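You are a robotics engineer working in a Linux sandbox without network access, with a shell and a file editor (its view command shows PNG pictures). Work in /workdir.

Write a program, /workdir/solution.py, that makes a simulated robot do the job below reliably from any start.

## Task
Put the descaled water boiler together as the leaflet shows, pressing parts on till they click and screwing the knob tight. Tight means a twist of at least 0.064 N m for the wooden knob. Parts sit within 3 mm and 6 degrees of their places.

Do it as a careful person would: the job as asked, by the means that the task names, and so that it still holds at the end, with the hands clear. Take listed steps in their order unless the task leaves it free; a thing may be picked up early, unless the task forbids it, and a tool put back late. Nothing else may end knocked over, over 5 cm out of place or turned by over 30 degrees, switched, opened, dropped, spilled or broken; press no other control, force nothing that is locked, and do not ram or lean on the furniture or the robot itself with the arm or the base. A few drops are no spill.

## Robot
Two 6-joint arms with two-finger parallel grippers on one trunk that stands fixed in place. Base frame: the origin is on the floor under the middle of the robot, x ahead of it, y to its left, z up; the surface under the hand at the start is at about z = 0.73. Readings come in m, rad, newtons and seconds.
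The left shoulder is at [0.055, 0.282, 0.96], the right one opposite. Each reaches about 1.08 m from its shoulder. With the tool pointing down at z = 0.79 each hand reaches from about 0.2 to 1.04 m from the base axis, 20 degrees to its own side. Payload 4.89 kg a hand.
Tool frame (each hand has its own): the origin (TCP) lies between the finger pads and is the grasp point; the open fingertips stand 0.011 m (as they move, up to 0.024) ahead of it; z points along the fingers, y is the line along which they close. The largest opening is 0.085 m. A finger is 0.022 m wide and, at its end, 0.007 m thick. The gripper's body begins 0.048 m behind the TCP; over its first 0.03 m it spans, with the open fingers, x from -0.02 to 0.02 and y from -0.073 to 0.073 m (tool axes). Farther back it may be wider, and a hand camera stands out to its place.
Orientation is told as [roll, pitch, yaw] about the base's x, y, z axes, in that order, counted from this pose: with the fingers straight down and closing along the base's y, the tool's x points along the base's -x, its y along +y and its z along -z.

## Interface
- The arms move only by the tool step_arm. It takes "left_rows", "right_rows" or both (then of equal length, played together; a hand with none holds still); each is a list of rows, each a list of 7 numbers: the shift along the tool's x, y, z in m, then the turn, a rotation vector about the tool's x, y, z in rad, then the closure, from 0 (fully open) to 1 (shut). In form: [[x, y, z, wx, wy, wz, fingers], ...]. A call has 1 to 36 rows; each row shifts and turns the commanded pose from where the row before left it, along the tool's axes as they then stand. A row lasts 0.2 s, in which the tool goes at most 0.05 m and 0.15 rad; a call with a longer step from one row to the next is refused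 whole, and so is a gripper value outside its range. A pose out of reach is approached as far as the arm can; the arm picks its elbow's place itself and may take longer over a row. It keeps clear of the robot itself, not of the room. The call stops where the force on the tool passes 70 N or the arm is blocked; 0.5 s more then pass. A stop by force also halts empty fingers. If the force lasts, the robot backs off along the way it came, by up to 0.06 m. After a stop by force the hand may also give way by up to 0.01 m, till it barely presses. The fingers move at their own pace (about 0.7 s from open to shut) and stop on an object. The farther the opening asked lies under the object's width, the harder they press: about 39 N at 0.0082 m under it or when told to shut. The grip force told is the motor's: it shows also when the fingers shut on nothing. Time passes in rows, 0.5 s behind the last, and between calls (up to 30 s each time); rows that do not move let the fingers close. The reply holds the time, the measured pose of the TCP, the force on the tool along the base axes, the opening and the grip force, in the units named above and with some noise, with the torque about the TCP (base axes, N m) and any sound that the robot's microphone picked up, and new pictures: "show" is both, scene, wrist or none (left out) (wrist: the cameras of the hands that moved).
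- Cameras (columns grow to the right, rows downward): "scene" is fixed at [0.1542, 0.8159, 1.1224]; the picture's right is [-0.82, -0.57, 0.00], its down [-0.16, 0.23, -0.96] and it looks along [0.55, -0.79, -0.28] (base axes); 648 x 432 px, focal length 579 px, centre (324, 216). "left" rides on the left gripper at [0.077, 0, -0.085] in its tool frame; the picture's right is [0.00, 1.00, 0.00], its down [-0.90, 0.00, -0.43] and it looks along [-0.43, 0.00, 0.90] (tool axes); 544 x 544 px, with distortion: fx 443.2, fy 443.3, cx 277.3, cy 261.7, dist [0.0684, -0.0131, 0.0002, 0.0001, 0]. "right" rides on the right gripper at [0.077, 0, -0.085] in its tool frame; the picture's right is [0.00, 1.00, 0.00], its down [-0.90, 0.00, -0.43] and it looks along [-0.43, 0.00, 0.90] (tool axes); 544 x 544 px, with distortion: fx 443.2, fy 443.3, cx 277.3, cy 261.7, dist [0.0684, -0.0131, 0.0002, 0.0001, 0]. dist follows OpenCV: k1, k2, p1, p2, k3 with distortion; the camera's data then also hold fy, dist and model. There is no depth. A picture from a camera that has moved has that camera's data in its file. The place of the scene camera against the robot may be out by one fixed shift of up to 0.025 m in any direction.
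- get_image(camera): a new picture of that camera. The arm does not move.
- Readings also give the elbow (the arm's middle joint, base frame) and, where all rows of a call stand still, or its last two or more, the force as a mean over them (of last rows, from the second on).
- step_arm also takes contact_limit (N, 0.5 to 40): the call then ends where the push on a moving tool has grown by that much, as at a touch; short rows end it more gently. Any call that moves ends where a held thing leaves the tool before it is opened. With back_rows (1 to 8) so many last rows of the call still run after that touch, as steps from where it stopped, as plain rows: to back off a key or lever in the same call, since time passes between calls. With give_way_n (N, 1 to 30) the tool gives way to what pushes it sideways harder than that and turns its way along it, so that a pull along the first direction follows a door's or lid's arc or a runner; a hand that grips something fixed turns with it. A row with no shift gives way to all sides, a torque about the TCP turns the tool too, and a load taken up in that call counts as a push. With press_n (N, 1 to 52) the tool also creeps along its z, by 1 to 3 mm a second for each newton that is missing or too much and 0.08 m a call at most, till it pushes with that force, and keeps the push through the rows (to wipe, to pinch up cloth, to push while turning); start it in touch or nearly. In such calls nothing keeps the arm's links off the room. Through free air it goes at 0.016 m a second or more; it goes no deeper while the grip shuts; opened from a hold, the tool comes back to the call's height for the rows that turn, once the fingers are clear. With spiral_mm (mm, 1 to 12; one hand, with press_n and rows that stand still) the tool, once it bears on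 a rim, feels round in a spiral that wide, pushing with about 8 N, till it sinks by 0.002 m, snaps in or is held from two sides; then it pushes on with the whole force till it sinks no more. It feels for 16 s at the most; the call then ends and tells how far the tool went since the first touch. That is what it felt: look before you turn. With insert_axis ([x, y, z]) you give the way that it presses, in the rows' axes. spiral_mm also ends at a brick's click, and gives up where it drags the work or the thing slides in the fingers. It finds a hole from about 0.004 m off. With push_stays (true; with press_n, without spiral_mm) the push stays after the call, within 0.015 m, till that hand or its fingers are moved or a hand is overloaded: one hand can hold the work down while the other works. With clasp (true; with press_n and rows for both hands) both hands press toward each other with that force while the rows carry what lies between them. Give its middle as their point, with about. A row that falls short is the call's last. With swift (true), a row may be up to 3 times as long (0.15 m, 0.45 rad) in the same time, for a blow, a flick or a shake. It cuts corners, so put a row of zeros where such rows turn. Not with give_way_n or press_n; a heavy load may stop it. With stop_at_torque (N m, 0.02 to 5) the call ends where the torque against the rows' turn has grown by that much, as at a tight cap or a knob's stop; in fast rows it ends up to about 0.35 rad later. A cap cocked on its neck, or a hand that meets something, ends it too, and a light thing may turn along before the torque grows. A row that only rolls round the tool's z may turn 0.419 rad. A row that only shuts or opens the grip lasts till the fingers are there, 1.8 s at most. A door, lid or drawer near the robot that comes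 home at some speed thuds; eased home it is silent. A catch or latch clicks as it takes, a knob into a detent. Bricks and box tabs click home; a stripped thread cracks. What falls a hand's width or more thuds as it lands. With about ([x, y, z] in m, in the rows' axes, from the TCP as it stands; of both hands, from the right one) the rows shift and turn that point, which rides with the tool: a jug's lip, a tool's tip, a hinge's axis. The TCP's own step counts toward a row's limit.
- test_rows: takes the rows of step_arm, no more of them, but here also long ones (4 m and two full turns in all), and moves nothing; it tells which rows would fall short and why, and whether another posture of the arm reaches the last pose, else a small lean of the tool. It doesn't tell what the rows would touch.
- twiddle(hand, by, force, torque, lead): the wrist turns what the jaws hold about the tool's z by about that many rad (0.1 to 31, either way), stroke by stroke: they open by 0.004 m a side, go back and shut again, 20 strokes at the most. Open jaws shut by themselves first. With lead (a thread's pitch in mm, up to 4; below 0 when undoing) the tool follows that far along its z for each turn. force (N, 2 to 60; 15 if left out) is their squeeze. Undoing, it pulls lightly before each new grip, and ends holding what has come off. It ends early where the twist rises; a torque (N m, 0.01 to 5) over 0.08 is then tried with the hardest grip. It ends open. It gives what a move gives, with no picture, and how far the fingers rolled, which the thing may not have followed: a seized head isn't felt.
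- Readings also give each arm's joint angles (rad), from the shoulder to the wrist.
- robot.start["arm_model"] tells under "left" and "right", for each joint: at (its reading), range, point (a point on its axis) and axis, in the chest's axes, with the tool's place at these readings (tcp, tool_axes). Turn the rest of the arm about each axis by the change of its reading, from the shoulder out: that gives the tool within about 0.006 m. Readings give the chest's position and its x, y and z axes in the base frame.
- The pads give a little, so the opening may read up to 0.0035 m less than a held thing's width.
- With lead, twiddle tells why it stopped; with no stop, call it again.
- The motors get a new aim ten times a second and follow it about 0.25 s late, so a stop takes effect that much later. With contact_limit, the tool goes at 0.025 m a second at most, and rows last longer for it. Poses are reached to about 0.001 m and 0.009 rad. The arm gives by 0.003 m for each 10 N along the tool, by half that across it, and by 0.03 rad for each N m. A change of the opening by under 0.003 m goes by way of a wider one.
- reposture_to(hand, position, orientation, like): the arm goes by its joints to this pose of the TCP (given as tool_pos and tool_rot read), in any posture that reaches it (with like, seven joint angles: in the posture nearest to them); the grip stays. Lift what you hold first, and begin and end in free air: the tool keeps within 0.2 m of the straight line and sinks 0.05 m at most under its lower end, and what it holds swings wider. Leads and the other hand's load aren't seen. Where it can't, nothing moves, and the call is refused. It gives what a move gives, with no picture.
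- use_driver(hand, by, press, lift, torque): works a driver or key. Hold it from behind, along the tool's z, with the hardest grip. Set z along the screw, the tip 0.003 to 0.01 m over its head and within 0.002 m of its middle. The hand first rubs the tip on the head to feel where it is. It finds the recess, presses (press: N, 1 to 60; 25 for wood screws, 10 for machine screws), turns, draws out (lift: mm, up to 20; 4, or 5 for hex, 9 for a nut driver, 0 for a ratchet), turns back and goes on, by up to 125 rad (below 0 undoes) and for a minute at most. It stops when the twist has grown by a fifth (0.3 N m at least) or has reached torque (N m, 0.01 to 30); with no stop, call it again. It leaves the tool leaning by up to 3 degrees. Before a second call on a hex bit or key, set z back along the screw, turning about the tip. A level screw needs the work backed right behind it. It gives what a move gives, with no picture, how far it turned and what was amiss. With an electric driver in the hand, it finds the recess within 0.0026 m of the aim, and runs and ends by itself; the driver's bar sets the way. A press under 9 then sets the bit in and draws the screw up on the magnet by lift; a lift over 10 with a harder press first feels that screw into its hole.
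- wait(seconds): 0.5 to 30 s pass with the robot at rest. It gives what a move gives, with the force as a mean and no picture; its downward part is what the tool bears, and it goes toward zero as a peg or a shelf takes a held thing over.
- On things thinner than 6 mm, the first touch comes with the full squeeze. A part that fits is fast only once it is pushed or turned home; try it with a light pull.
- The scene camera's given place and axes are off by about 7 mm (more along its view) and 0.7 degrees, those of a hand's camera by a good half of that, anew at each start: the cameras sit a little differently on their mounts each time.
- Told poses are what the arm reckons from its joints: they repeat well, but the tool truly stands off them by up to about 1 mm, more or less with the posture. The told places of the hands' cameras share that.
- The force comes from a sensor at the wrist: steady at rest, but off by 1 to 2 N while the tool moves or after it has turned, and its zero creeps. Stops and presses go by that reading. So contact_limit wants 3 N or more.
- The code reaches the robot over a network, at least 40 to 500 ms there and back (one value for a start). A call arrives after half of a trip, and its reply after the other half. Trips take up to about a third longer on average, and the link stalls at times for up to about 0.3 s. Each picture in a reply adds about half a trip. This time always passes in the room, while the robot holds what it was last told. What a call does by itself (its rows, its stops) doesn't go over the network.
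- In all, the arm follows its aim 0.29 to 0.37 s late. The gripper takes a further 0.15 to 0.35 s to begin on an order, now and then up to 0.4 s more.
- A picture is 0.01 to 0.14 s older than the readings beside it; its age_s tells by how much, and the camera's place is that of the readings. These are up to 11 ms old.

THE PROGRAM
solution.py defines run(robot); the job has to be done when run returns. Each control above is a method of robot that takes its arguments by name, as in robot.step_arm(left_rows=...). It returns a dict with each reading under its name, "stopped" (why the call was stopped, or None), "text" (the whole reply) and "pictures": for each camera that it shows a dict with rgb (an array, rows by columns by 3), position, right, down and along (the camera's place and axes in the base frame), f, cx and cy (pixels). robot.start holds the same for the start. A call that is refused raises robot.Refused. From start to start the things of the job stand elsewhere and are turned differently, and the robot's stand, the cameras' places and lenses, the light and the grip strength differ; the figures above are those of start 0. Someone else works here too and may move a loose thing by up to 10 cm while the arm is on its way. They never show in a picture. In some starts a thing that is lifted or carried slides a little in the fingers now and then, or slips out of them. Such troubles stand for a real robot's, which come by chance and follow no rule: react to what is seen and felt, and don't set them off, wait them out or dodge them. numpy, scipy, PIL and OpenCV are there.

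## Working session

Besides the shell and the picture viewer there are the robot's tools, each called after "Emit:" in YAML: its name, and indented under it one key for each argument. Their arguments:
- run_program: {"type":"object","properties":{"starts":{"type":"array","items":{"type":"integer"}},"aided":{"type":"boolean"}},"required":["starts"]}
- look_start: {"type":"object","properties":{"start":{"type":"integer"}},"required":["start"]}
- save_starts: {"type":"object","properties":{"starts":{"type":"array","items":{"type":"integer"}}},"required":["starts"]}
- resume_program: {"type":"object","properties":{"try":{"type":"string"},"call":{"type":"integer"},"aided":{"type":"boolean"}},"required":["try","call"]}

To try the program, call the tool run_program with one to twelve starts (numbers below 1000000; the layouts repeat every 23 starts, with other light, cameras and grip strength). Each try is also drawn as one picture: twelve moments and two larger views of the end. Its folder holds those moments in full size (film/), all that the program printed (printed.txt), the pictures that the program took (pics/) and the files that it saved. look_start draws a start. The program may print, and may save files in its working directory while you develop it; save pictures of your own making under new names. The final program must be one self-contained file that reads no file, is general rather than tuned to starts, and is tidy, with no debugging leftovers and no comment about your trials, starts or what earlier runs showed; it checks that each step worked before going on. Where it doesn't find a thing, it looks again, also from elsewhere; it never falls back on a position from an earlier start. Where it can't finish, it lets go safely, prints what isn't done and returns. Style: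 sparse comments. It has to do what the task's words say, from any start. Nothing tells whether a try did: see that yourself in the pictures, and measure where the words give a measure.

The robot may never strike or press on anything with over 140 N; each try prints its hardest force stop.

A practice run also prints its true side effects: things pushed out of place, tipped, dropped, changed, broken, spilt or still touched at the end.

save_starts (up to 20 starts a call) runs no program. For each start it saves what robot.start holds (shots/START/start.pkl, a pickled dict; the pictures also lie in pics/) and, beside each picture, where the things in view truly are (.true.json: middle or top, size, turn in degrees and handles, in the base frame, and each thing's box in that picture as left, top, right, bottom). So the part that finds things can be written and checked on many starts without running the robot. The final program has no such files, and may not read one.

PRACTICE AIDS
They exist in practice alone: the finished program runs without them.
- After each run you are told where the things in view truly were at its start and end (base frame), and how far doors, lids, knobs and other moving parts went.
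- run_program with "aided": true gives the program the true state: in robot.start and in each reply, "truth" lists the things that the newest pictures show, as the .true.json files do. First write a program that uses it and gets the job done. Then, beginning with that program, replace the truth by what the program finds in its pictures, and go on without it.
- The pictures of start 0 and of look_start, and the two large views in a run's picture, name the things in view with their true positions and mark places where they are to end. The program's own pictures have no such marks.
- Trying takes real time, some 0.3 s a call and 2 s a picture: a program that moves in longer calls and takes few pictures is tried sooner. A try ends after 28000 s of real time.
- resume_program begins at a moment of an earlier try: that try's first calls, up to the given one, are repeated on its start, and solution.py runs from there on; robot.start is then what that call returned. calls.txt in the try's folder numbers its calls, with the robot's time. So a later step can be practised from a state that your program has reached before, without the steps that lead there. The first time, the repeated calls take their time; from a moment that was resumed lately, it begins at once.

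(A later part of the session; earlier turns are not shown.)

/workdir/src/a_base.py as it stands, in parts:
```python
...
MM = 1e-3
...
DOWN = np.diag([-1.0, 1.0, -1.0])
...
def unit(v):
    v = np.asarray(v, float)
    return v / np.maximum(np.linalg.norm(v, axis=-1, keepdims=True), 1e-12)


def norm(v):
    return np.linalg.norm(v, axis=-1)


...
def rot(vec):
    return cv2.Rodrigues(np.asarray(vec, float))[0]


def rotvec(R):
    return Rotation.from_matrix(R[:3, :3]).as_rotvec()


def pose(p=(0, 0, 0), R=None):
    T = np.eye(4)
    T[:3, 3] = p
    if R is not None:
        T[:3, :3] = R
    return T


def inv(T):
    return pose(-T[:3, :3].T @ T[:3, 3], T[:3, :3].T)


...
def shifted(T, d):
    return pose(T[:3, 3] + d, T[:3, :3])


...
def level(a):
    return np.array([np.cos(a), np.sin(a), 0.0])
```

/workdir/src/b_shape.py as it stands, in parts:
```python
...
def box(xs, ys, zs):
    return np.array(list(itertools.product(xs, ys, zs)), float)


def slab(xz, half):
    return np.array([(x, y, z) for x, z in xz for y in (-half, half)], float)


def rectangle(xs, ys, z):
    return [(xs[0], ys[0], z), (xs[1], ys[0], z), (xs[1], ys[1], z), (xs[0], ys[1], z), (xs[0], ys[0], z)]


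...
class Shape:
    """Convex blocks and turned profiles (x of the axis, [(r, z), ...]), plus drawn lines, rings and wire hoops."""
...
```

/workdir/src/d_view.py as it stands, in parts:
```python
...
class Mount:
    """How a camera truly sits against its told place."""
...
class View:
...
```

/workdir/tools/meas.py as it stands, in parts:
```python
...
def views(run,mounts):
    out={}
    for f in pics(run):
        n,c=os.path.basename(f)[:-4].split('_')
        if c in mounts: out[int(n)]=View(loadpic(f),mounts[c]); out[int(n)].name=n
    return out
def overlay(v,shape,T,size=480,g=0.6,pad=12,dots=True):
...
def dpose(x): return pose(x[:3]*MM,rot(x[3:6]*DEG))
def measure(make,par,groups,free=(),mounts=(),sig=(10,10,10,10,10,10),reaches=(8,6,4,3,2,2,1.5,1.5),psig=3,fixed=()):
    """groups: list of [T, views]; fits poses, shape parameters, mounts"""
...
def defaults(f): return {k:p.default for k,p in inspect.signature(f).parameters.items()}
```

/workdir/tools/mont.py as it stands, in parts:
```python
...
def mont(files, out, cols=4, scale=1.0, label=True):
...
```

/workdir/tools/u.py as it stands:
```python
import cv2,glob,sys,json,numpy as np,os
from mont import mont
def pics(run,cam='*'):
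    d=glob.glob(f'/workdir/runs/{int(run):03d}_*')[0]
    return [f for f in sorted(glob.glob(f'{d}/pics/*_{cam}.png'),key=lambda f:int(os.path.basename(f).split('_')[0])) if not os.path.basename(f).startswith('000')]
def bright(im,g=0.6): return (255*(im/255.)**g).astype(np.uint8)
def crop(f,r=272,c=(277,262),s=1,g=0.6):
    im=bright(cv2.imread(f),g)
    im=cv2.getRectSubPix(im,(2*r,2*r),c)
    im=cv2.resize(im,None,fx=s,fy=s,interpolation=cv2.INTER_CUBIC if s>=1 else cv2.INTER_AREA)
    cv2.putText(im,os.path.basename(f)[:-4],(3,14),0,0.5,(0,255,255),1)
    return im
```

View /workdir/v/a.png

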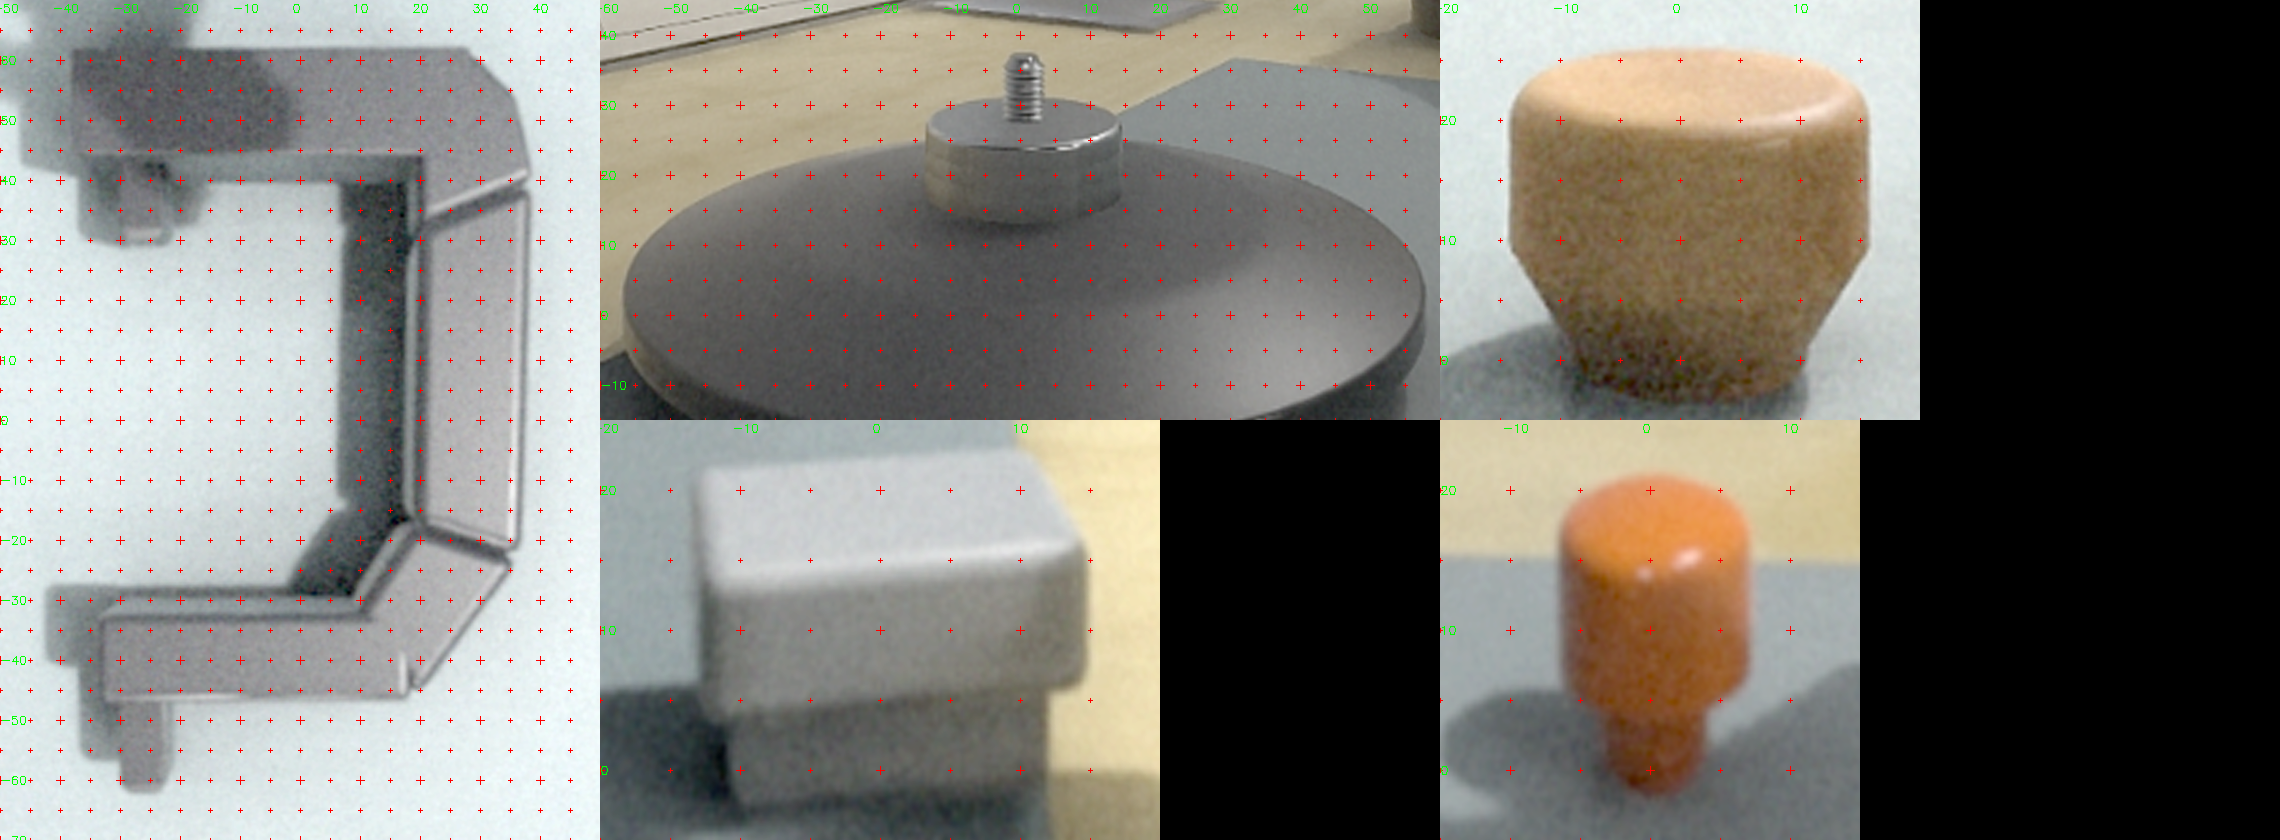

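```bash
cd /workdir/tools; cat > m_parts.py <<'E'
from meas import *
M={'left':Mount(),'right':Mount()}
M['left'].offset=dpose(np.array([-0.1,-4.15,6.05,0.33,-0.31,-0.35]))
M['right'].offset=dpose(np.array([-3.03,-2.55,2.56,-0.04,-0.06,-0.04]))
def handle(x0=60,x1=127,x2=135,z2=132,x3=138,z3=118,x4=119.5,z4=110,x5=135.5,z5=54,x6=117,z6=60,x7=117,x8=107,z8=46,x9=65,zu=108,zl=13,pw=6,pt=4,z0=122,z9=30,w=12):
    return Shape([slab([(x0,z0),(x0,140),(x4,140),(x4,z0)],w),slab([(x4,140),(x1,140),(x2,z2),(x3,z3),(x4,z4)],w),slab([(x3,z3),(x4,z4),(x5,z5),(x6,z6)],w),
      slab([(x5,z5),(x6,z6),(x7,z9),(x8,z8)],w),slab([(x7,z9),(x8,z8),(x9,z9),(x9,z8)],w),box((72-pt,72+pt),(-pw,pw),(zu,z0)),box((72-pt,72+pt),(-pw,pw),(zl,z9))])
def cover(a=13.3,b=8.3,h=19,s=8,c=11,d=6):
    return Shape([box((-a,a),(-b,b),(s,h)),box((-c,c),(-d,d),(0,s))])
def lens(r=6.9,s=8,h=19,rs=3.5,rt=6.5,rb=3):
    return Shape(lathes=[(0,[(0,0),(rb,0),(rs,1),(rs,s),(r,s),(r,h-1),(rt,h),(0,h)])],rings=[(0,rb,0),(0,r,s),(0,rt,h)],gap=1)
def knob(rb=10,z1=10,r=15,z2=21.5,rt=14.3,h=22.5):
    return Shape(lathes=[(0,[(0,0),(rb,0),(r,z1),(r,z2),(rt,h),(0,h)])],rings=[(0,rb,0),(0,r,z1),(0,rt,h)],gap=1.2)
def lid(rs=48,z1=8,r=54,z2=12,z3=19,rh=14,z4=28,rp=2.8,h=37):
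    return Shape(lathes=[(0,[(0,0),(rs,0),(rs,z1),(r,z1),(r,z2),(35,z3-1),(rh,z3),(rh,z4),(rp,z4),(rp,h),(0,h)])],rings=[(0,rs,0),(0,r,z1),(0,r,z2),(0,rh,z3),(0,rh,z4),(0,rp,h)],gap=1.2)
def tube(r=7,ri=4.4,h=103):
    return Shape(lathes=[(0,[(0,0),(r,0),(r,h),(0,h)])],rings=[(0,r,0),(0,r,h),(0,ri,h)])
def filt(t=2,w=18,h=66,c=2,tx=20,tw=7,t0=50,t1=62,mw=13.5,m0=6,m1=46):
    plate=[(x,s*y,z) for x in (-t,t) for s in (-1,1) for y,z in ((w,h),(w,c),(w-c,0))]
    return Shape([plate,box((t,tx),(-tw,tw),(t0,t1))],lines=[[(x,-mw,m0),(x,mw,m0),(x,mw,m1),(x,-mw,m1),(x,-mw,m0)] for x in (-t,t)])
if __name__=='__main__':
    V=views(4,M); ims=[]
    def do(f,T,ids,sig,fix=(),re=(10,8,6,4,3),more=[]):
        G=[[T,[V[i] for i in ids]]]+more; p=defaults(f); print(f.__name__)
        measure(f,p,G,sig=sig,reaches=re)
        p=measure(f,p,G,free=[k for k in p if k not in fix],sig=sig,reaches=(5,4,3,3,2,2),psig=1)
        ims.extend(overlay(v,f(**p),g[0],300) for g in G for v in g[1])
    Rh=np.column_stack([level(-91*DEG),-Z,level(-1*DEG)])
    Th=lambda x,y:pose(np.array([x,y,0.7495])-Rh@[0.099,0,0.0765],Rh)
    do(handle,Th(0.577,-0.186),[41],(5,5,.5,.1,.1,2),fix=['w'],more=[[Th(0.542,-0.141),[V[44],V[46]]]])
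    do(cover,pose([0.6165,-0.372,0.7375],rot(101*DEG*Z)),[50,52,54],(5,5,1,.1,.1,3))
    do(lens,pose([0.6925,-0.346,0.7375]),[58,61,63],(5,5,1,.1,.1,.1))
    do(knob,pose([0.569,0.3505,0.737]),[76,79,81],(5,5,1,.1,.1,.1))
    do(lid,pose([0.688,0.3425,0.737]),[68,70,73],(5,5,1,.1,.1,.1))
    do(tube,pose([0.521,0.2105,0.737]),[86,88],(5,5,1,1,1,.1))
    zf=level(-9*DEG); xf=level(81*DEG)*np.cos(32*DEG)-Z*np.sin(32*DEG); Rf=np.column_stack([xf,np.cross(zf,xf),zf])
    do(filt,pose(np.array([0.486,0.128,0.7405])-Rf@[0.009,0,0.033],Rf),[92,94,97,99],(5,5,5,9,9,9))
    mont(ims,'../v/a.png',7)
E
python3 m_parts.py
```

```text
handle
rms 1.0605725401673893 
  pose [ 0.5024 -0.085   0.7472] mid [ 0.5765 -0.1858  0.7472] [-90.01  -0.01 -91.39]
  pose [ 0.4674 -0.0408  0.7496] mid [ 0.5421 -0.1412  0.7492] [-90.13   0.11 -91.06]
rms 0.5904890224844531 x0=61.18(0.11) x1=127.13(0.20) x2=134.90(0.27) z2=132.55(0.25) x3=138.89(0.11) z3=117.45(0.67) x4=119.17(0.10) z4=109.87(0.99) x5=135.76(0.10) z5=54.51(0.14) x6=118.48(0.11) z6=62.48(0.41) x7=116.88(0.15) x8=105.47(0.30) z8=44.63(0.10) x9=66.80(0.15) zu=107.63(0.14) zl=13.24(0.26) pw=5.74(0.07) pt=3.80(0.06) z0=122.42(0.08) z9=30.34(0.10)
  pose [ 0.5015 -0.085   0.7477] mid [ 0.5763 -0.1864  0.7476] [-90.02   0.04 -91.04]
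  pose [ 0.467  -0.0406  0.7495] mid [ 0.5419 -0.1418  0.749 ] [-89.93   0.32 -90.97]
cover
rms 0.9822871863963942 
  pose [ 0.6169 -0.3721  0.737 ] mid [ 0.6169 -0.372   0.7465] [-0.09  0.12 98.83]
rms 0.6699986395480508 a=12.97(0.04) b=8.36(0.05) h=18.81(0.15) s=9.94(0.17) c=10.88(0.08) d=5.73(0.13)
  pose [ 0.6168 -0.3721  0.737 ] mid [ 0.6168 -0.3721  0.7464] [-0.13  0.12 99.39]
lens
rms 0.9553311955537898 
  pose [ 0.6924 -0.3462  0.7367] mid [ 0.6924 -0.3462  0.7462] [-0.01 -0.01  0.  ]
rms 0.637893630288168 r=6.76(0.05) s=8.06(0.46) h=18.08(0.46) rs=3.52(0.10) rt=6.71(0.05) rb=2.25(0.64)
  pose [ 0.6924 -0.3462  0.7371] mid [ 0.6924 -0.3462  0.7461] [-0.01 -0.03  0.  ]
knob
rms 1.0107730282257865 
  pose [0.5686 0.3498 0.7372] mid [0.5686 0.3498 0.7485] [ 0.04 -0.05  0.  ]
rms 0.7055579625476418 rb=9.10(0.20) z1=9.89(0.19) r=14.81(0.05) z2=21.50(1.00) rt=14.50(0.05) h=22.57(0.17)
  pose [0.5686 0.3498 0.737 ] mid [0.5686 0.3498 0.7482] [ 0.08 -0.03  0.  ]
lid
rms 0.9589094816777307 
  pose [0.6877 0.3418 0.7361] mid [0.6878 0.3418 0.7546] [0.04 0.23 0.  ]
rms 0.6029339920313053 rs=45.27(0.16) z1=9.26(0.14) r=53.69(0.03) z2=13.51(0.13) z3=20.41(0.15) rh=13.87(0.03) z4=30.11(0.13) rp=2.48(0.10) h=38.82(0.18)
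  pose [0.6876 0.3419 0.7345] mid [0.6876 0.3419 0.7538] [-0.01  0.15  0.  ]
tube
rms 0.6244469985010875 
  pose [0.5209 0.2093 0.737 ] mid [0.5206 0.2093 0.7885] [-0.06 -0.24 -0.  ]
rms 0.28591043165412056 r=6.78(0.04) ri=4.20(0.06) h=102.83(0.62)
  pose [0.5204 0.2092 0.7372] mid [0.5204 0.2093 0.7886] [-0.1  -0.03 -0.  ]
filt
rms 1.025261115868065 
  pose [0.4521 0.1249 0.7457] mid [0.4858 0.1276 0.7406] [90.65 32.2  81.92]
rms 0.5256837850092992 t=1.75(0.03) w=17.97(0.03) h=65.48(0.07) c=2.23(0.12) tx=19.33(0.32) tw=7.12(0.30) t0=49.72(0.18) t1=62.07(0.39) mw=14.10(0.04) m0=6.56(0.07) m1=46.89(0.08)
  pose [0.4519 0.125  0.7455] mid [0.4854 0.1274 0.7408] [90.1  31.89 81.34]
```

View /workdir/v/a.png

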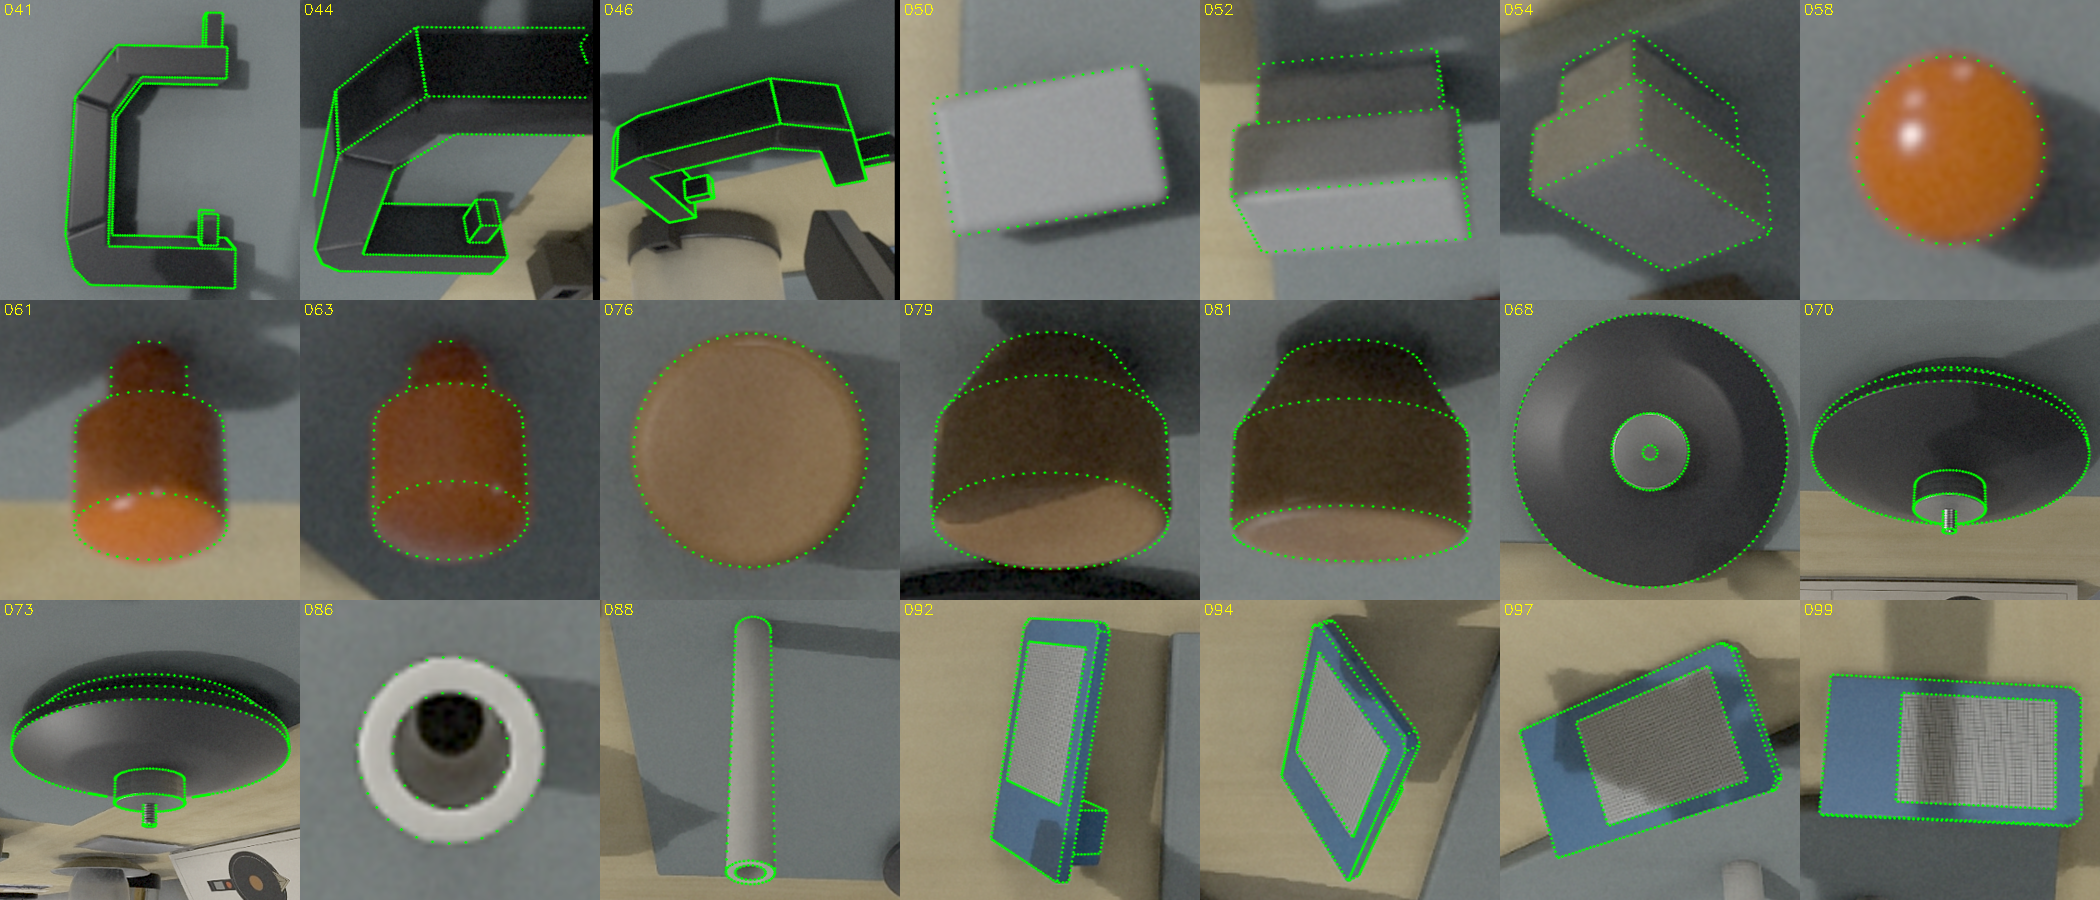

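```bash
cd /workdir; cat > src/c_parts.py <<'E'


def body_shape():
    blocks = [box((54, 81.8), (-10.7, 10.7), (104.5, 122)), box((61, 81.8), (-10.7, 10.7), (9, 30))]
    lines = [rectangle((67.55, 76.45), (-6.4, 6.4), z) for z in (30, 122)]
    lines.append([(-49, 21.5, 139.2), (-79.2, 0, 139.2), (-49, -21.5, 139.2)])
    for s in (-1, 1):
        blocks.append(box((-47.8, -34.1), (13.9 * s, 22.5 * s), (58, 107.8)))
        lines += [[(x, 13.9 * s, 60), (x, 13.9 * s, 106)] for x in (-41.3, -37.3)]
    wall = [(0, 12), (63.6, 12), (63.6, 22.5), (61.1, 22.5), (54.5, 127), (53, 128.9), (51.5, 128), (59, 24), (0, 24)]
    return Shape(blocks, [(0, wall)], lines, [(0, 61.2, 22.5), (30, 2.6, 35.2)], [(51.4, 138.1, 2.3)], gap=1.5)


def filter_shape():
    plate = [(x, s * y, z) for x in (-1.75, 1.75) for s in (-1, 1) for y, z in ((18, 65.6), (18, 2.2), (15.8, 0))]
    mesh = [[(x, y, z) for y, z, _ in rectangle((-14.1, 14.1), (6.6, 46.9), 0)] for x in (-1.75, 1.75)]
    return Shape([plate, box((1.75, 20), (-7, 7), (49.7, 62))], lines=mesh)


def handle_shape():
    sides = [[(61, 122.2), (61, 140), (119.2, 140), (119.2, 122.2)],
             [(119.2, 140), (127.1, 140), (134.9, 132.5), (138.8, 117.5), (119.2, 110)],
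             [(138.8, 117.5), (119.2, 110), (135.8, 54.5), (118.4, 62)],
             [(135.8, 54.5), (118.4, 62), (116.9, 30.2), (105.5, 44.7)],
             [(116.9, 30.2), (105.5, 44.7), (66.7, 30.2), (66.7, 44.7)]]
    pegs = [box((68.1, 75.9), (-5.8, 5.8), zs) for zs in ((107.6, 122.2), (13.2, 30.2))]
    return Shape([slab(s, 12) for s in sides] + pegs, lines=[rectangle((93.7, 116.3), (-6.3, 6.3), 140)],
                 rings=[(74.6, 4, 140)], gap=1.5)


def turned_shape(profile, rings, gap=1.2):
    return Shape(lathes=[(0, [(0, 0), *profile, (0, profile[-1][1])])], rings=[(0, r, z) for r, z in rings], gap=gap)


def finger_tip(gap):
    """How far the fingertips stand ahead of the TCP at this opening."""
    return np.sqrt(0.05715 ** 2 - (gap / 2 - 0.0049) ** 2) - 0.0326


def pad_shape(gap):
    z, lines, plain = finger_tip(gap) / MM + 0.15, [], []
    for s in (-1, 1):
        inner, seam, outer = (s * (gap / MM / 2 + d) for d in (-0.05, 1.5, 6.55))
        lines += [[(11, seam, z - 4), (11, seam, z - 37.4), (11, outer, z - 37.4), (11, outer, z - 4)],
                  [(7, inner, z), (-7, inner, z)], [(-11, inner, z - 4), (-11, inner, z - 37.4)],
                  [(9.6, inner, z - 1.4), (9.6, outer, z - 1.4)]]
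        plain.append(box((-11, 11), (inner, outer), (z - 37.4, z - 4)))
    return Shape(lines=lines, plain=plain, gap=0.9)


def finger_blocks(gap):
    y, z = gap / MM / 2, finger_tip(gap) / MM
    link = [(x, v, w) for half, v, w in ((14, y + 1, z - 36), (14, y + 33, z - 41), (20, 8, -70), (14, 64 + y / 4, -72))
            for x in (-half, half)]
    finger = [box((-11, 11), (y, y + 6.8), (z - 38, z)), box((-8, 8), (y + 6, y + 13), (z - 38, z - 6.5)), np.array(link)]
    return finger + [block * (1, -1, 1) for block in finger]
E
cat > src/f_hand.py <<'E'


# ---------------------------------------------------------------- arms

class Arm:
    """Closed-form kinematics in the elbow-up posture; the left arm is the right one mirrored."""

    def __init__(self, start, side):
        model = start["arm_model"][side]
        joints = [0, 1, 3, 4, 5, 6]
        point, axis = np.array(model["point"])[joints], np.array(model["axis"])[joints]
        self.flip = np.array([1.0, -1.0 if side == "left" else 1.0, 1.0])
        self.base = point[0] + start["chest position"]
        self.upper, self.fore = (norm(np.cross(point[i + 1] - point[i], axis[1])) for i in (1, 2))
        self.aside = abs((point[4] - point[0]) @ axis[1])
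        self.wrist = abs((point[5] - point[3]) @ axis[4])
        self.tool = abs((model["tcp"] - point[4]) @ axis[5])
        self.low, self.high = np.array(model["range"])[joints].T + [[0.12], [-0.12]]
        self.low[[2, 3, 4]] = 0.4, 0.0, 0.45
        self.high[[3, 4]] = 3.8, 2.7

    def joints(self, T):
        p, x, z = (T[..., :3, 3] - self.base) * self.flip, T[..., :3, 0] * self.flip, T[..., :3, 2] * self.flip
        w = p - self.tool * z
        q1 = np.arctan2(w[..., 1], w[..., 0]) - np.arcsin(np.minimum(self.aside / norm(w[..., :2]), 1))
        ahead = np.stack([np.cos(q1), np.sin(q1), 0 * q1], -1)
        side = np.cross(Z, ahead)
        link = unit(np.cross(z, side))
        w = w - self.wrist * link
        r, h = (w * ahead).sum(-1), w[..., 2]
        q3 = np.arccos(np.clip((r * r + h * h - self.upper ** 2 - self.fore ** 2) / (2 * self.upper * self.fore), -1, 1))
        q2 = np.arctan2(r, h) - np.arctan2(self.fore * np.sin(q3), self.upper + self.fore * np.cos(q3))
        q4 = q2 + q3 + np.arctan2(link[..., 2], (link * ahead).sum(-1))
        q5 = np.arccos(np.clip((z * side).sum(-1), -1, 1))
        q6 = np.arctan2((np.cross(x, link) * z).sum(-1), -(link * x).sum(-1))
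        return np.stack([q1, q2, q3, q4, q5, q6], -1)

    def reaches(self, T):
        q = self.joints(T)
        return ((q > self.low) & (q < self.high)).all(-1)

    def chain(self, q):
        """Elbow, forearm's end, the two wrist joints and the tool's pose."""
        ahead = level(q[0])
        side = np.cross(Z, ahead)
        pitch = q[3] - q[1] - q[2]
        link = ahead * np.cos(pitch) + Z * np.sin(pitch)
        z = side * np.cos(q[4]) + np.cross(side, link) * np.sin(q[4])
        x = rot(z * q[5]) @ -link
        steps = [self.upper * (ahead * np.sin(q[1]) + Z * np.cos(q[1])),
                 self.fore * (ahead * np.sin(q[1] + q[2]) + Z * np.cos(q[1] + q[2])),
                 self.aside * side, self.wrist * link, self.tool * z]
        pts = self.base + np.cumsum(steps, 0) * self.flip
        x, z = x * self.flip, z * self.flip
        return pts[:4], pose(pts[4], np.column_stack([x, np.cross(z, x), z]))


class Hand:
    def __init__(self, robot, side):
        self.robot, self.side = robot, side
        self.sign = 1 if side == "left" else -1
        self.arm = Arm(robot.start, side)
        self.mount = Mount()
        self.read(robot.start)
        self.opening = WIDE
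        self.camera = inv(self.T) @ View(robot.start["pictures"][side], self.mount).told

    def read(self, reply):
        self.reply = reply
        R = Rotation.from_euler("xyz", reply[self.side + "_tool_rot"]).as_matrix() @ DOWN
        self.T = pose(reply[self.side + "_tool_pos"], R)
        self.force = np.array(reply[self.side + "_wrist_force"])
        self.torque = np.array(reply[self.side + "_ft_torque"])
        self.gap = reply[self.side + "_finger_gap"]
        return reply

    def rows(self, targets, step=0.048, turn=0.145, still=0):
        closure = float(np.clip(1 - self.opening / WIDE, 0, 1))
        rows, T = [], self.T
        for target in targets:
            d, w = target[:3, 3] - T[:3, 3], rotvec(inv(T) @ target)
            n = int(np.ceil(max(norm(d) / step, norm(w) / turn, 1)))
            rows += [[*(d @ T[:3, :3] @ rot(w * i / n) / n), *(w / n), closure] for i in range(n)]
            T = target
        return [[float(v) for v in row] for row in rows] + [[0.0] * 6 + [closure]] * still

    def send(self, rows, **options):
        for i in range(0, len(rows), 36):
            self.read(self.robot.step_arm(**{self.side + "_rows": rows[i:i + 36]}, **options))
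            if self.reply["stopped"]:
                break
        return self.reply

    def move(self, *targets, step=0.048, turn=0.145, still=0, **options):
        return self.send(self.rows(targets, step, turn, still), **options)

    def roll(self, angle, still=0):
        n = int(np.ceil(abs(angle) / 0.4))
        rest = self.rows([], still=1)
        return self.send([[0.0] * 5 + [float(angle / n), rest[0][6]]] * n + rest * still)

    def fingers(self, opening):
        self.opening = opening
        return self.move(still=1)

    def look(self, picture=None):
        view = View(picture or self.robot.get_image(camera=self.side)["pictures"][self.side], self.mount)
        view.tool, view.gap, view.told = self.T, self.gap, self.T @ self.camera
        return view
E
sed -i 's/^BOARD_TOP = .*/&\nWIDE = 0.085/' src/a_base.py
cat > dev/rec.py <<'E'

import pickle, time
np.set_printoptions(precision=4, suppress=True, linewidth=200)
_look = Hand.look
_n = [0]
def look(self, picture=None):
    truth = None
    if picture is None:
        r = self.robot.get_image(camera=self.side); picture = r["pictures"][self.side]; truth = r.get('truth')
    v = _look(self, picture)
    d = dict(picture); d['rgb'] = cv2.imencode('.png', d['rgb'])[1]
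    pickle.dump(dict(pic=d, side=self.side, tool=self.T, gap=self.gap, camera=self.camera, offset=self.mount.offset, truth=truth), open(f'v{_n[0]:03d}.pkl', 'wb'))
    v.name = _n[0]; _n[0] += 1
    return v
Hand.look = look
E
cat > dev/e4.py <<'E'
def run(robot):
    hands = [Hand(robot, s) for s in ('left', 'right')]
    for h in hands:
        h.look(robot.start['pictures'][h.side])
    for x, y in ((0.48, 0.2), (0.48, 0.42), (0.68, 0.40), (0.68, 0.18)):
        rows = [h.rows([pose([x, y * h.sign, 1.08], DOWN)]) for h in hands]
        n = max(map(len, rows)) + 1
        r = robot.step_arm(**{h.side + '_rows': w + h.rows([], still=n - len(w)) for h, w in zip(hands, rows)})
        for h in hands: h.read(r); h.look()
    for h in hands[::-1]:
        o = hands[1 - hands.index(h)]
        o.move(pose([0.5, 0.48 * o.sign, 1.08], o.T[:3, :3]))
        b = {t['name']: t for t in robot.start['truth']}['water boiler body']['centre']
        T = pose([b[0], b[1], 0.98], DOWN)
        while not h.arm.reaches(T): T = shifted(T, 0.01 * unit((h.arm.base - T[:3, 3]) * [1, 1, 0]))
        h.move(T); h.roll(-1.4, 1); h.look()
        for i in range(2): h.roll(1.4, 1); h.look()
        print(h.arm.joints(h.T) - np.delete(h.reply[h.side + '_joint angles'], 2), abs(h.arm.chain(h.arm.joints(h.T))[1] - h.T).max(), h.reply['stopped'])
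E
cat src/a_base.py src/b_shape.py src/c_parts.py src/d_view.py src/f_hand.py dev/rec.py dev/e4.py > solution.py
```

```text
(no output)
```

Emit:
run_program:
  starts: [1,2,3,4,5,6]
  aided: true

```text
start 1: the program ran to its end; ended at 32 s after 28 calls; force stops 0; side effects: none; picture: runs/006_start1/film.png
truly, at the start (base frame, m): water boiler body middle [0.654, 0.031, 0.8], turned -94.0 degrees; scale filter middle [0.6, 0.22, 0.742], turned 104.0 degrees; steam tube middle [0.533, 0.206, 0.789], turned -89.0 degrees; water boiler handle middle [0.587, -0.19, 0.75], turned -89.0 degrees; switch cover middle [0.477, -0.376, 0.747], turned 77.0 degrees; lamp lens middle [0.692, -0.214, 0.748], turned -58.0 degrees; water boiler lid middle [0.701, 0.371, 0.756], turned -99.0 degrees; wooden knob middle [0.569, 0.352, 0.749], turned 146.0 degrees; boiler lid board middle [0.602, 0.297, 0.744], turned -89.0 degrees; boiler handle board middle [0.604, -0.242, 0.738], turned -89.0 degrees; cup middle [0.864, -0.117, 0.767], turned -86.0 degrees; saucer middle [0.863, -0.1, 0.741], turned -90.0 degrees
truly, at the end (base frame, m): water boiler body middle [0.654, 0.031, 0.8], turned -94.0 degrees; scale filter middle [0.6, 0.22, 0.742], turned 104.0 degrees; steam tube middle [0.533, 0.206, 0.789], turned -89.0 degrees; water boiler handle middle [0.587, -0.19, 0.75], turned -89.0 degrees; switch cover middle [0.477, -0.376, 0.747], turned 77.0 degrees; lamp lens middle [0.692, -0.214, 0.748], turned -58.0 degrees; water boiler lid middle [0.701, 0.371, 0.756], turned -99.0 degrees; wooden knob middle [0.569, 0.352, 0.749], turned 146.0 degrees; cup middle [0.864, -0.117, 0.767], turned -86.0 degrees; silver sachet middle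 [0.897, 0.02, 0.739]; saucer middle [0.863, -0.1, 0.741], turned -90.0 degrees; boiler lid board middle [0.602, 0.297, 0.744], turned -89.0 degrees; boiler handle board middle [0.604, -0.242, 0.738], turned -89.0 degrees; water boiler leaflet middle [1.015, 0.197, 0.864], turned -81.0 degrees
truly, parts that move: kettle switch turns from 0 (shut) to 14 (open) degrees: 0 at the start, 0 to 0 on the way, 0 at the end; kettle lid turns from 0 (shut) to 82 (open) degrees: -0 at the start, -0 to -0 on the way, -0 at the end
[ 0.0005  0.001  -0.0004 -0.0008 -0.0009 -0.0005] 2.220446049250313e-16 None
[-0.0002  0.0004  0.0001 -0.0014 -0.0016 -0.0002] 1.8214596497756474e-16 None

start 2: the program ran to its end; ended at 42 s after 28 calls; force stops 0; side effects: none; picture: runs/006_start2/film.png
truly, at the start (base frame, m): water boiler body middle [0.743, 0.103, 0.8], turned 87.0 degrees; scale filter middle [0.631, 0.52, 0.737], turned 135.0 degrees; steam tube middle [0.63, 0.278, 0.789], turned -80.0 degrees; water boiler handle middle [0.65, -0.104, 0.75], turned -89.0 degrees; switch cover middle [0.777, -0.109, 0.747], turned 48.0 degrees; lamp lens middle [0.798, -0.27, 0.748], turned -3.0 degrees; water boiler lid middle [0.795, 0.453, 0.756], turned 26.0 degrees; wooden knob middle [0.691, 0.341, 0.749], turned -58.0 degrees; boiler lid board middle [0.683, 0.379, 0.744], turned -80.0 degrees; boiler handle board middle [0.666, -0.155, 0.738], turned -89.0 degrees
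truly, at the end (base frame, m): water boiler body middle [0.743, 0.103, 0.8], turned 87.0 degrees; scale filter middle [0.631, 0.52, 0.737], turned 135.0 degrees; steam tube middle [0.63, 0.278, 0.789], turned -80.0 degrees; water boiler handle middle [0.65, -0.104, 0.75], turned -89.0 degrees; switch cover middle [0.777, -0.109, 0.747], turned 48.0 degrees; lamp lens middle [0.798, -0.27, 0.748], turned -3.0 degrees; water boiler lid middle [0.795, 0.453, 0.756], turned 26.0 degrees; wooden knob middle [0.691, 0.341, 0.749], turned -58.0 degrees; silver sachet middle [0.887, 0.148, 0.733]; cup middle [0.914, -0.017, 0.767], turned -86.0 degrees; saucer middle [0.913, 0.0, 0.741], turned -90.0 degrees; boiler handle board middle [0.666, -0.155, 0.738], turned -89.0 degrees; boiler lid board middle [0.683, 0.379, 0.744], turned -80.0 degrees; water boiler leaflet middle [1.046, 0.356, 0.863], turned -83.0 degrees
[ 0.0012 -0.0015  0.0012  0.0009  0.0003  0.0002] 4.718447854656915e-16 None
[ 0.0006  0.0001 -0.      0.0003  0.001   0.0016] 2.0881733842070815e-16 None

start 3: the program ran to its end; ended at 32 s after 28 calls; force stops 0; side effects: none; picture: runs/006_start3/film.png
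truly, at the start (base frame, m): water boiler body middle [0.738, 0.115, 0.8], turned -111.0 degrees; scale filter middle [0.638, 0.252, 0.739], turned 52.0 degrees; steam tube middle [0.66, 0.314, 0.789], turned -99.0 degrees; water boiler handle middle [0.71, -0.103, 0.75], turned -93.0 degrees; switch cover middle [0.557, -0.177, 0.738], turned 79.0 degrees; lamp lens middle [0.618, -0.235, 0.748], turned 144.0 degrees; water boiler lid middle [0.765, 0.3, 0.756], turned 50.0 degrees; wooden knob middle [0.686, 0.45, 0.749], turned 29.0 degrees; boiler lid board middle [0.743, 0.391, 0.744], turned -99.0 degrees; boiler handle board middle [0.723, -0.156, 0.738], turned -93.0 degrees
truly, at the end (base frame, m): water boiler body middle [0.738, 0.115, 0.8], turned -111.0 degrees; scale filter middle [0.638, 0.252, 0.739], turned 52.0 degrees; steam tube middle [0.66, 0.314, 0.789], turned -99.0 degrees; water boiler handle middle [0.71, -0.103, 0.75], turned -93.0 degrees; switch cover middle [0.557, -0.177, 0.738], turned 79.0 degrees; lamp lens middle [0.618, -0.235, 0.748], turned 144.0 degrees; water boiler lid middle [0.765, 0.3, 0.756], turned 50.0 degrees; wooden knob middle [0.686, 0.45, 0.749], turned 29.0 degrees; silver sachet middle [0.93, 0.158, 0.734]; cup middle [0.964, -0.017, 0.767], turned -86.0 degrees; saucer middle [0.963, 0.0, 0.741], turned -90.0 degrees; boiler handle board middle [0.723, -0.156, 0.738], turned -93.0 degrees; boiler lid board middle [0.743, 0.391, 0.744], turned -99.0 degrees; water boiler leaflet middle [1.072, 0.357, 0.863], turned -89.0 degrees
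truly, parts that move: kettle lid turns from 0 (shut) to 82 (open) degrees: -0 at the start, -0 to -0 on the way, -0 at the end
[ 0.0012  0.001  -0.0018 -0.0003  0.0006 -0.0008] 4.996003610813204e-16 None
[-0.0009 -0.0006 -0.001  -0.0002  0.0005  0.0011] 2.220446049250313e-16 None

start 4: the program ran to its end; ended at 32 s after 28 calls; force stops 0; side effects: none; picture: runs/006_start4/film.png
truly, at the start (base frame, m): water boiler body middle [0.66, 0.027, 0.8], turned -92.0 degrees; scale filter middle [0.745, 0.44, 0.739], turned -108.0 degrees; steam tube middle [0.602, 0.192, 0.789], turned -83.0 degrees; water boiler handle middle [0.63, -0.175, 0.75], turned -93.0 degrees; switch cover middle [0.6, -0.283, 0.747], turned -115.0 degrees; lamp lens middle [0.705, -0.036, 0.737], turned 173.0 degrees; water boiler lid middle [0.796, 0.229, 0.756], turned -77.0 degrees; wooden knob middle [0.566, 0.334, 0.749], turned -102.0 degrees; boiler lid board middle [0.661, 0.289, 0.744], turned -83.0 degrees; boiler handle board middle [0.643, -0.228, 0.738], turned -93.0 degrees; kettle lid middle [1.04, -0.306, 0.924], turned to -0.0 degrees (shut 0.0, open 82.0); cup middle [0.914, -0.117, 0.767], turned -86.0 degrees
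truly, at the end (base frame, m): water boiler body middle [0.66, 0.027, 0.8], turned -92.0 degrees; scale filter middle [0.745, 0.44, 0.739], turned -108.0 degrees; steam tube middle [0.602, 0.192, 0.789], turned -83.0 degrees; water boiler handle middle [0.63, -0.175, 0.75], turned -93.0 degrees; switch cover middle [0.6, -0.283, 0.747], turned -115.0 degrees; water boiler lid middle [0.796, 0.229, 0.756], turned -77.0 degrees; wooden knob middle [0.566, 0.334, 0.749], turned -102.0 degrees; silver sachet middle [0.887, 0.048, 0.733]; boiler handle board middle [0.643, -0.228, 0.738], turned -93.0 degrees; cup middle [0.914, -0.117, 0.767], turned -86.0 degrees; boiler lid board middle [0.661, 0.289, 0.744], turned -83.0 degrees; saucer middle [0.913, -0.1, 0.741], turned -90.0 degrees
truly, parts that move: kettle lid turns from 0 (shut) to 82 (open) degrees: -0 at the start, -0 to -0 on the way, -0 at the end
[ 0.0004  0.0004  0.0015  0.0005 -0.0007  0.0004] 1.3877787807814457e-16 None
[ 0.0007 -0.0003  0.0013  0.0007  0.0008  0.0018] 3.3306690738754696e-16 None

start 5: the program ran to its end; ended at 30 s after 28 calls; force stops 0; side effects: none; picture: runs/006_start5/film.png
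truly, at the start (base frame, m): water boiler body middle [0.692, -0.075, 0.8], turned 43.0 degrees; scale filter middle [0.573, 0.358, 0.737], turned -145.0 degrees; steam tube middle [0.566, 0.106, 0.789], turned -89.0 degrees; water boiler handle middle [0.645, -0.297, 0.75], turned -96.0 degrees; switch cover middle [0.63, -0.381, 0.747], turned -164.0 degrees; lamp lens middle [0.63, -0.466, 0.748], turned -79.0 degrees; water boiler lid middle [0.66, 0.143, 0.756], turned 19.0 degrees; wooden knob middle [0.526, 0.146, 0.749], turned 114.0 degrees; boiler lid board middle [0.635, 0.197, 0.744], turned -89.0 degrees; boiler handle board middle [0.654, -0.351, 0.738], turned -96.0 degrees
truly, at the end (base frame, m): water boiler body middle [0.692, -0.075, 0.8], turned 43.0 degrees; scale filter middle [0.573, 0.358, 0.737], turned -145.0 degrees; steam tube middle [0.566, 0.106, 0.789], turned -89.0 degrees; water boiler handle middle [0.645, -0.297, 0.75], turned -96.0 degrees; switch cover middle [0.63, -0.381, 0.747], turned -164.0 degrees; lamp lens middle [0.63, -0.466, 0.748], turned -79.0 degrees; water boiler lid middle [0.66, 0.143, 0.756], turned 19.0 degrees; wooden knob middle [0.526, 0.146, 0.749], turned 114.0 degrees; silver sachet middle [0.887, -0.052, 0.733]; cup middle [0.914, -0.217, 0.767], turned -86.0 degrees; saucer middle [0.913, -0.2, 0.741], turned -90.0 degrees; boiler lid board middle [0.635, 0.197, 0.744], turned -89.0 degrees; boiler handle board middle [0.654, -0.351, 0.738], turned -96.0 degrees; water boiler leaflet middle [1.045, 0.164, 0.863], turned -82.0 degrees
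truly, parts that move: kettle lid turns from 0 (shut) to 82 (open) degrees: -0 at the start, -0 to -0 on the way, -0 at the end
[ 0.001  -0.0007 -0.0002  0.0002 -0.0005 -0.001 ] 2.888314587501384e-16 None
[-0.0008 -0.0004  0.0012  0.0012 -0.0002 -0.0008] 4.440892098500626e-16 None

start 6: the program ran to its end; ended at 38 s after 28 calls; force stops 0; side effects: none; picture: runs/006_start6/film.png
truly, at the start (base frame, m): water boiler body middle [0.731, 0.023, 0.8], turned -97.0 degrees; scale filter middle [0.816, 0.211, 0.742], turned -47.0 degrees; steam tube middle [0.68, 0.211, 0.789], turned -92.0 degrees; water boiler handle middle [0.678, -0.191, 0.75], turned -93.0 degrees; switch cover middle [0.709, -0.409, 0.738], turned -168.0 degrees; lamp lens middle [0.804, -0.334, 0.748], turned 124.0 degrees; water boiler lid middle [0.836, 0.355, 0.756], turned 176.0 degrees; wooden knob middle [0.764, 0.105, 0.741], turned 79.0 degrees; boiler handle board middle [0.69, -0.244, 0.738], turned -93.0 degrees; boiler lid board middle [0.753, 0.298, 0.744], turned -92.0 degrees
truly, at the end (base frame, m): water boiler body middle [0.731, 0.023, 0.8], turned -97.0 degrees; scale filter middle [0.816, 0.211, 0.742], turned -47.0 degrees; steam tube middle [0.68, 0.211, 0.789], turned -92.0 degrees; water boiler handle middle [0.678, -0.191, 0.75], turned -93.0 degrees; switch cover middle [0.709, -0.409, 0.738], turned -168.0 degrees; lamp lens middle [0.804, -0.334, 0.748], turned 124.0 degrees; water boiler lid middle [0.836, 0.355, 0.756], turned 176.0 degrees; wooden knob middle [0.764, 0.105, 0.741], turned 79.0 degrees; silver sachet middle [0.937, 0.048, 0.733]; cup middle [0.964, -0.117, 0.767], turned -86.0 degrees; saucer middle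 [0.963, -0.1, 0.741], turned -90.0 degrees; boiler handle board middle [0.69, -0.244, 0.738], turned -93.0 degrees; boiler lid board middle [0.753, 0.298, 0.744], turned -92.0 degrees; water boiler leaflet middle [1.091, 0.219, 0.863], turned -85.0 degrees
truly, parts that move: kettle lid turns from 0 (shut) to 82 (open) degrees: -0 at the start, -0 to -0 on the way, -0 at the end
[-0.0005 -0.0019  0.0029  0.002  -0.0004 -0.0005] 3.608224830031759e-16 None
[ 0.0003 -0.0003 -0.0002 -0.0018 -0.0005  0.0003] 1.973247953923618e-16 None
```

```bash
cd /workdir; ls -la --time-style=full-iso runs; df -h . | tail -1
```

```text
total 44
drwxr-xr-x 11 agent agent 4096 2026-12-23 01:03:52.017426598 +0000 .
drwxr-xr-x 10 agent agent 4096 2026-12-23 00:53:45.045404413 +0000 ..
drwxr-xr-x  4 agent agent 4096 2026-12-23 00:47:55.485391637 +0000 003_start0
drwxr-xr-x  4 agent agent 4096 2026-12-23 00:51:52.909400315 +0000 004_start0
drwxr-xr-x  4 agent agent 4096 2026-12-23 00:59:11.497416345 +0000 005_start0
drwxr-xr-x  4 agent agent 4096 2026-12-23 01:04:16.713427500 +0000 006_start1
drwxr-xr-x  4 agent agent 4096 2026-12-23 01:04:18.513427566 +0000 006_start2
drwxr-xr-x  4 agent agent 4096 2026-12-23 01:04:18.745427575 +0000 006_start3
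drwxr-xr-x  4 agent agent 4096 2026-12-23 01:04:05.183768863 +0000 006_start4
drwxr-xr-x  4 agent agent 4096 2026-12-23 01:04:45.473428551 +0000 006_start5
drwxr-xr-x  4 agent agent 4096 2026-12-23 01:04:44.101428501 +0000 006_start6
/dev/vda        252G  1.7G   80G   3% /
```

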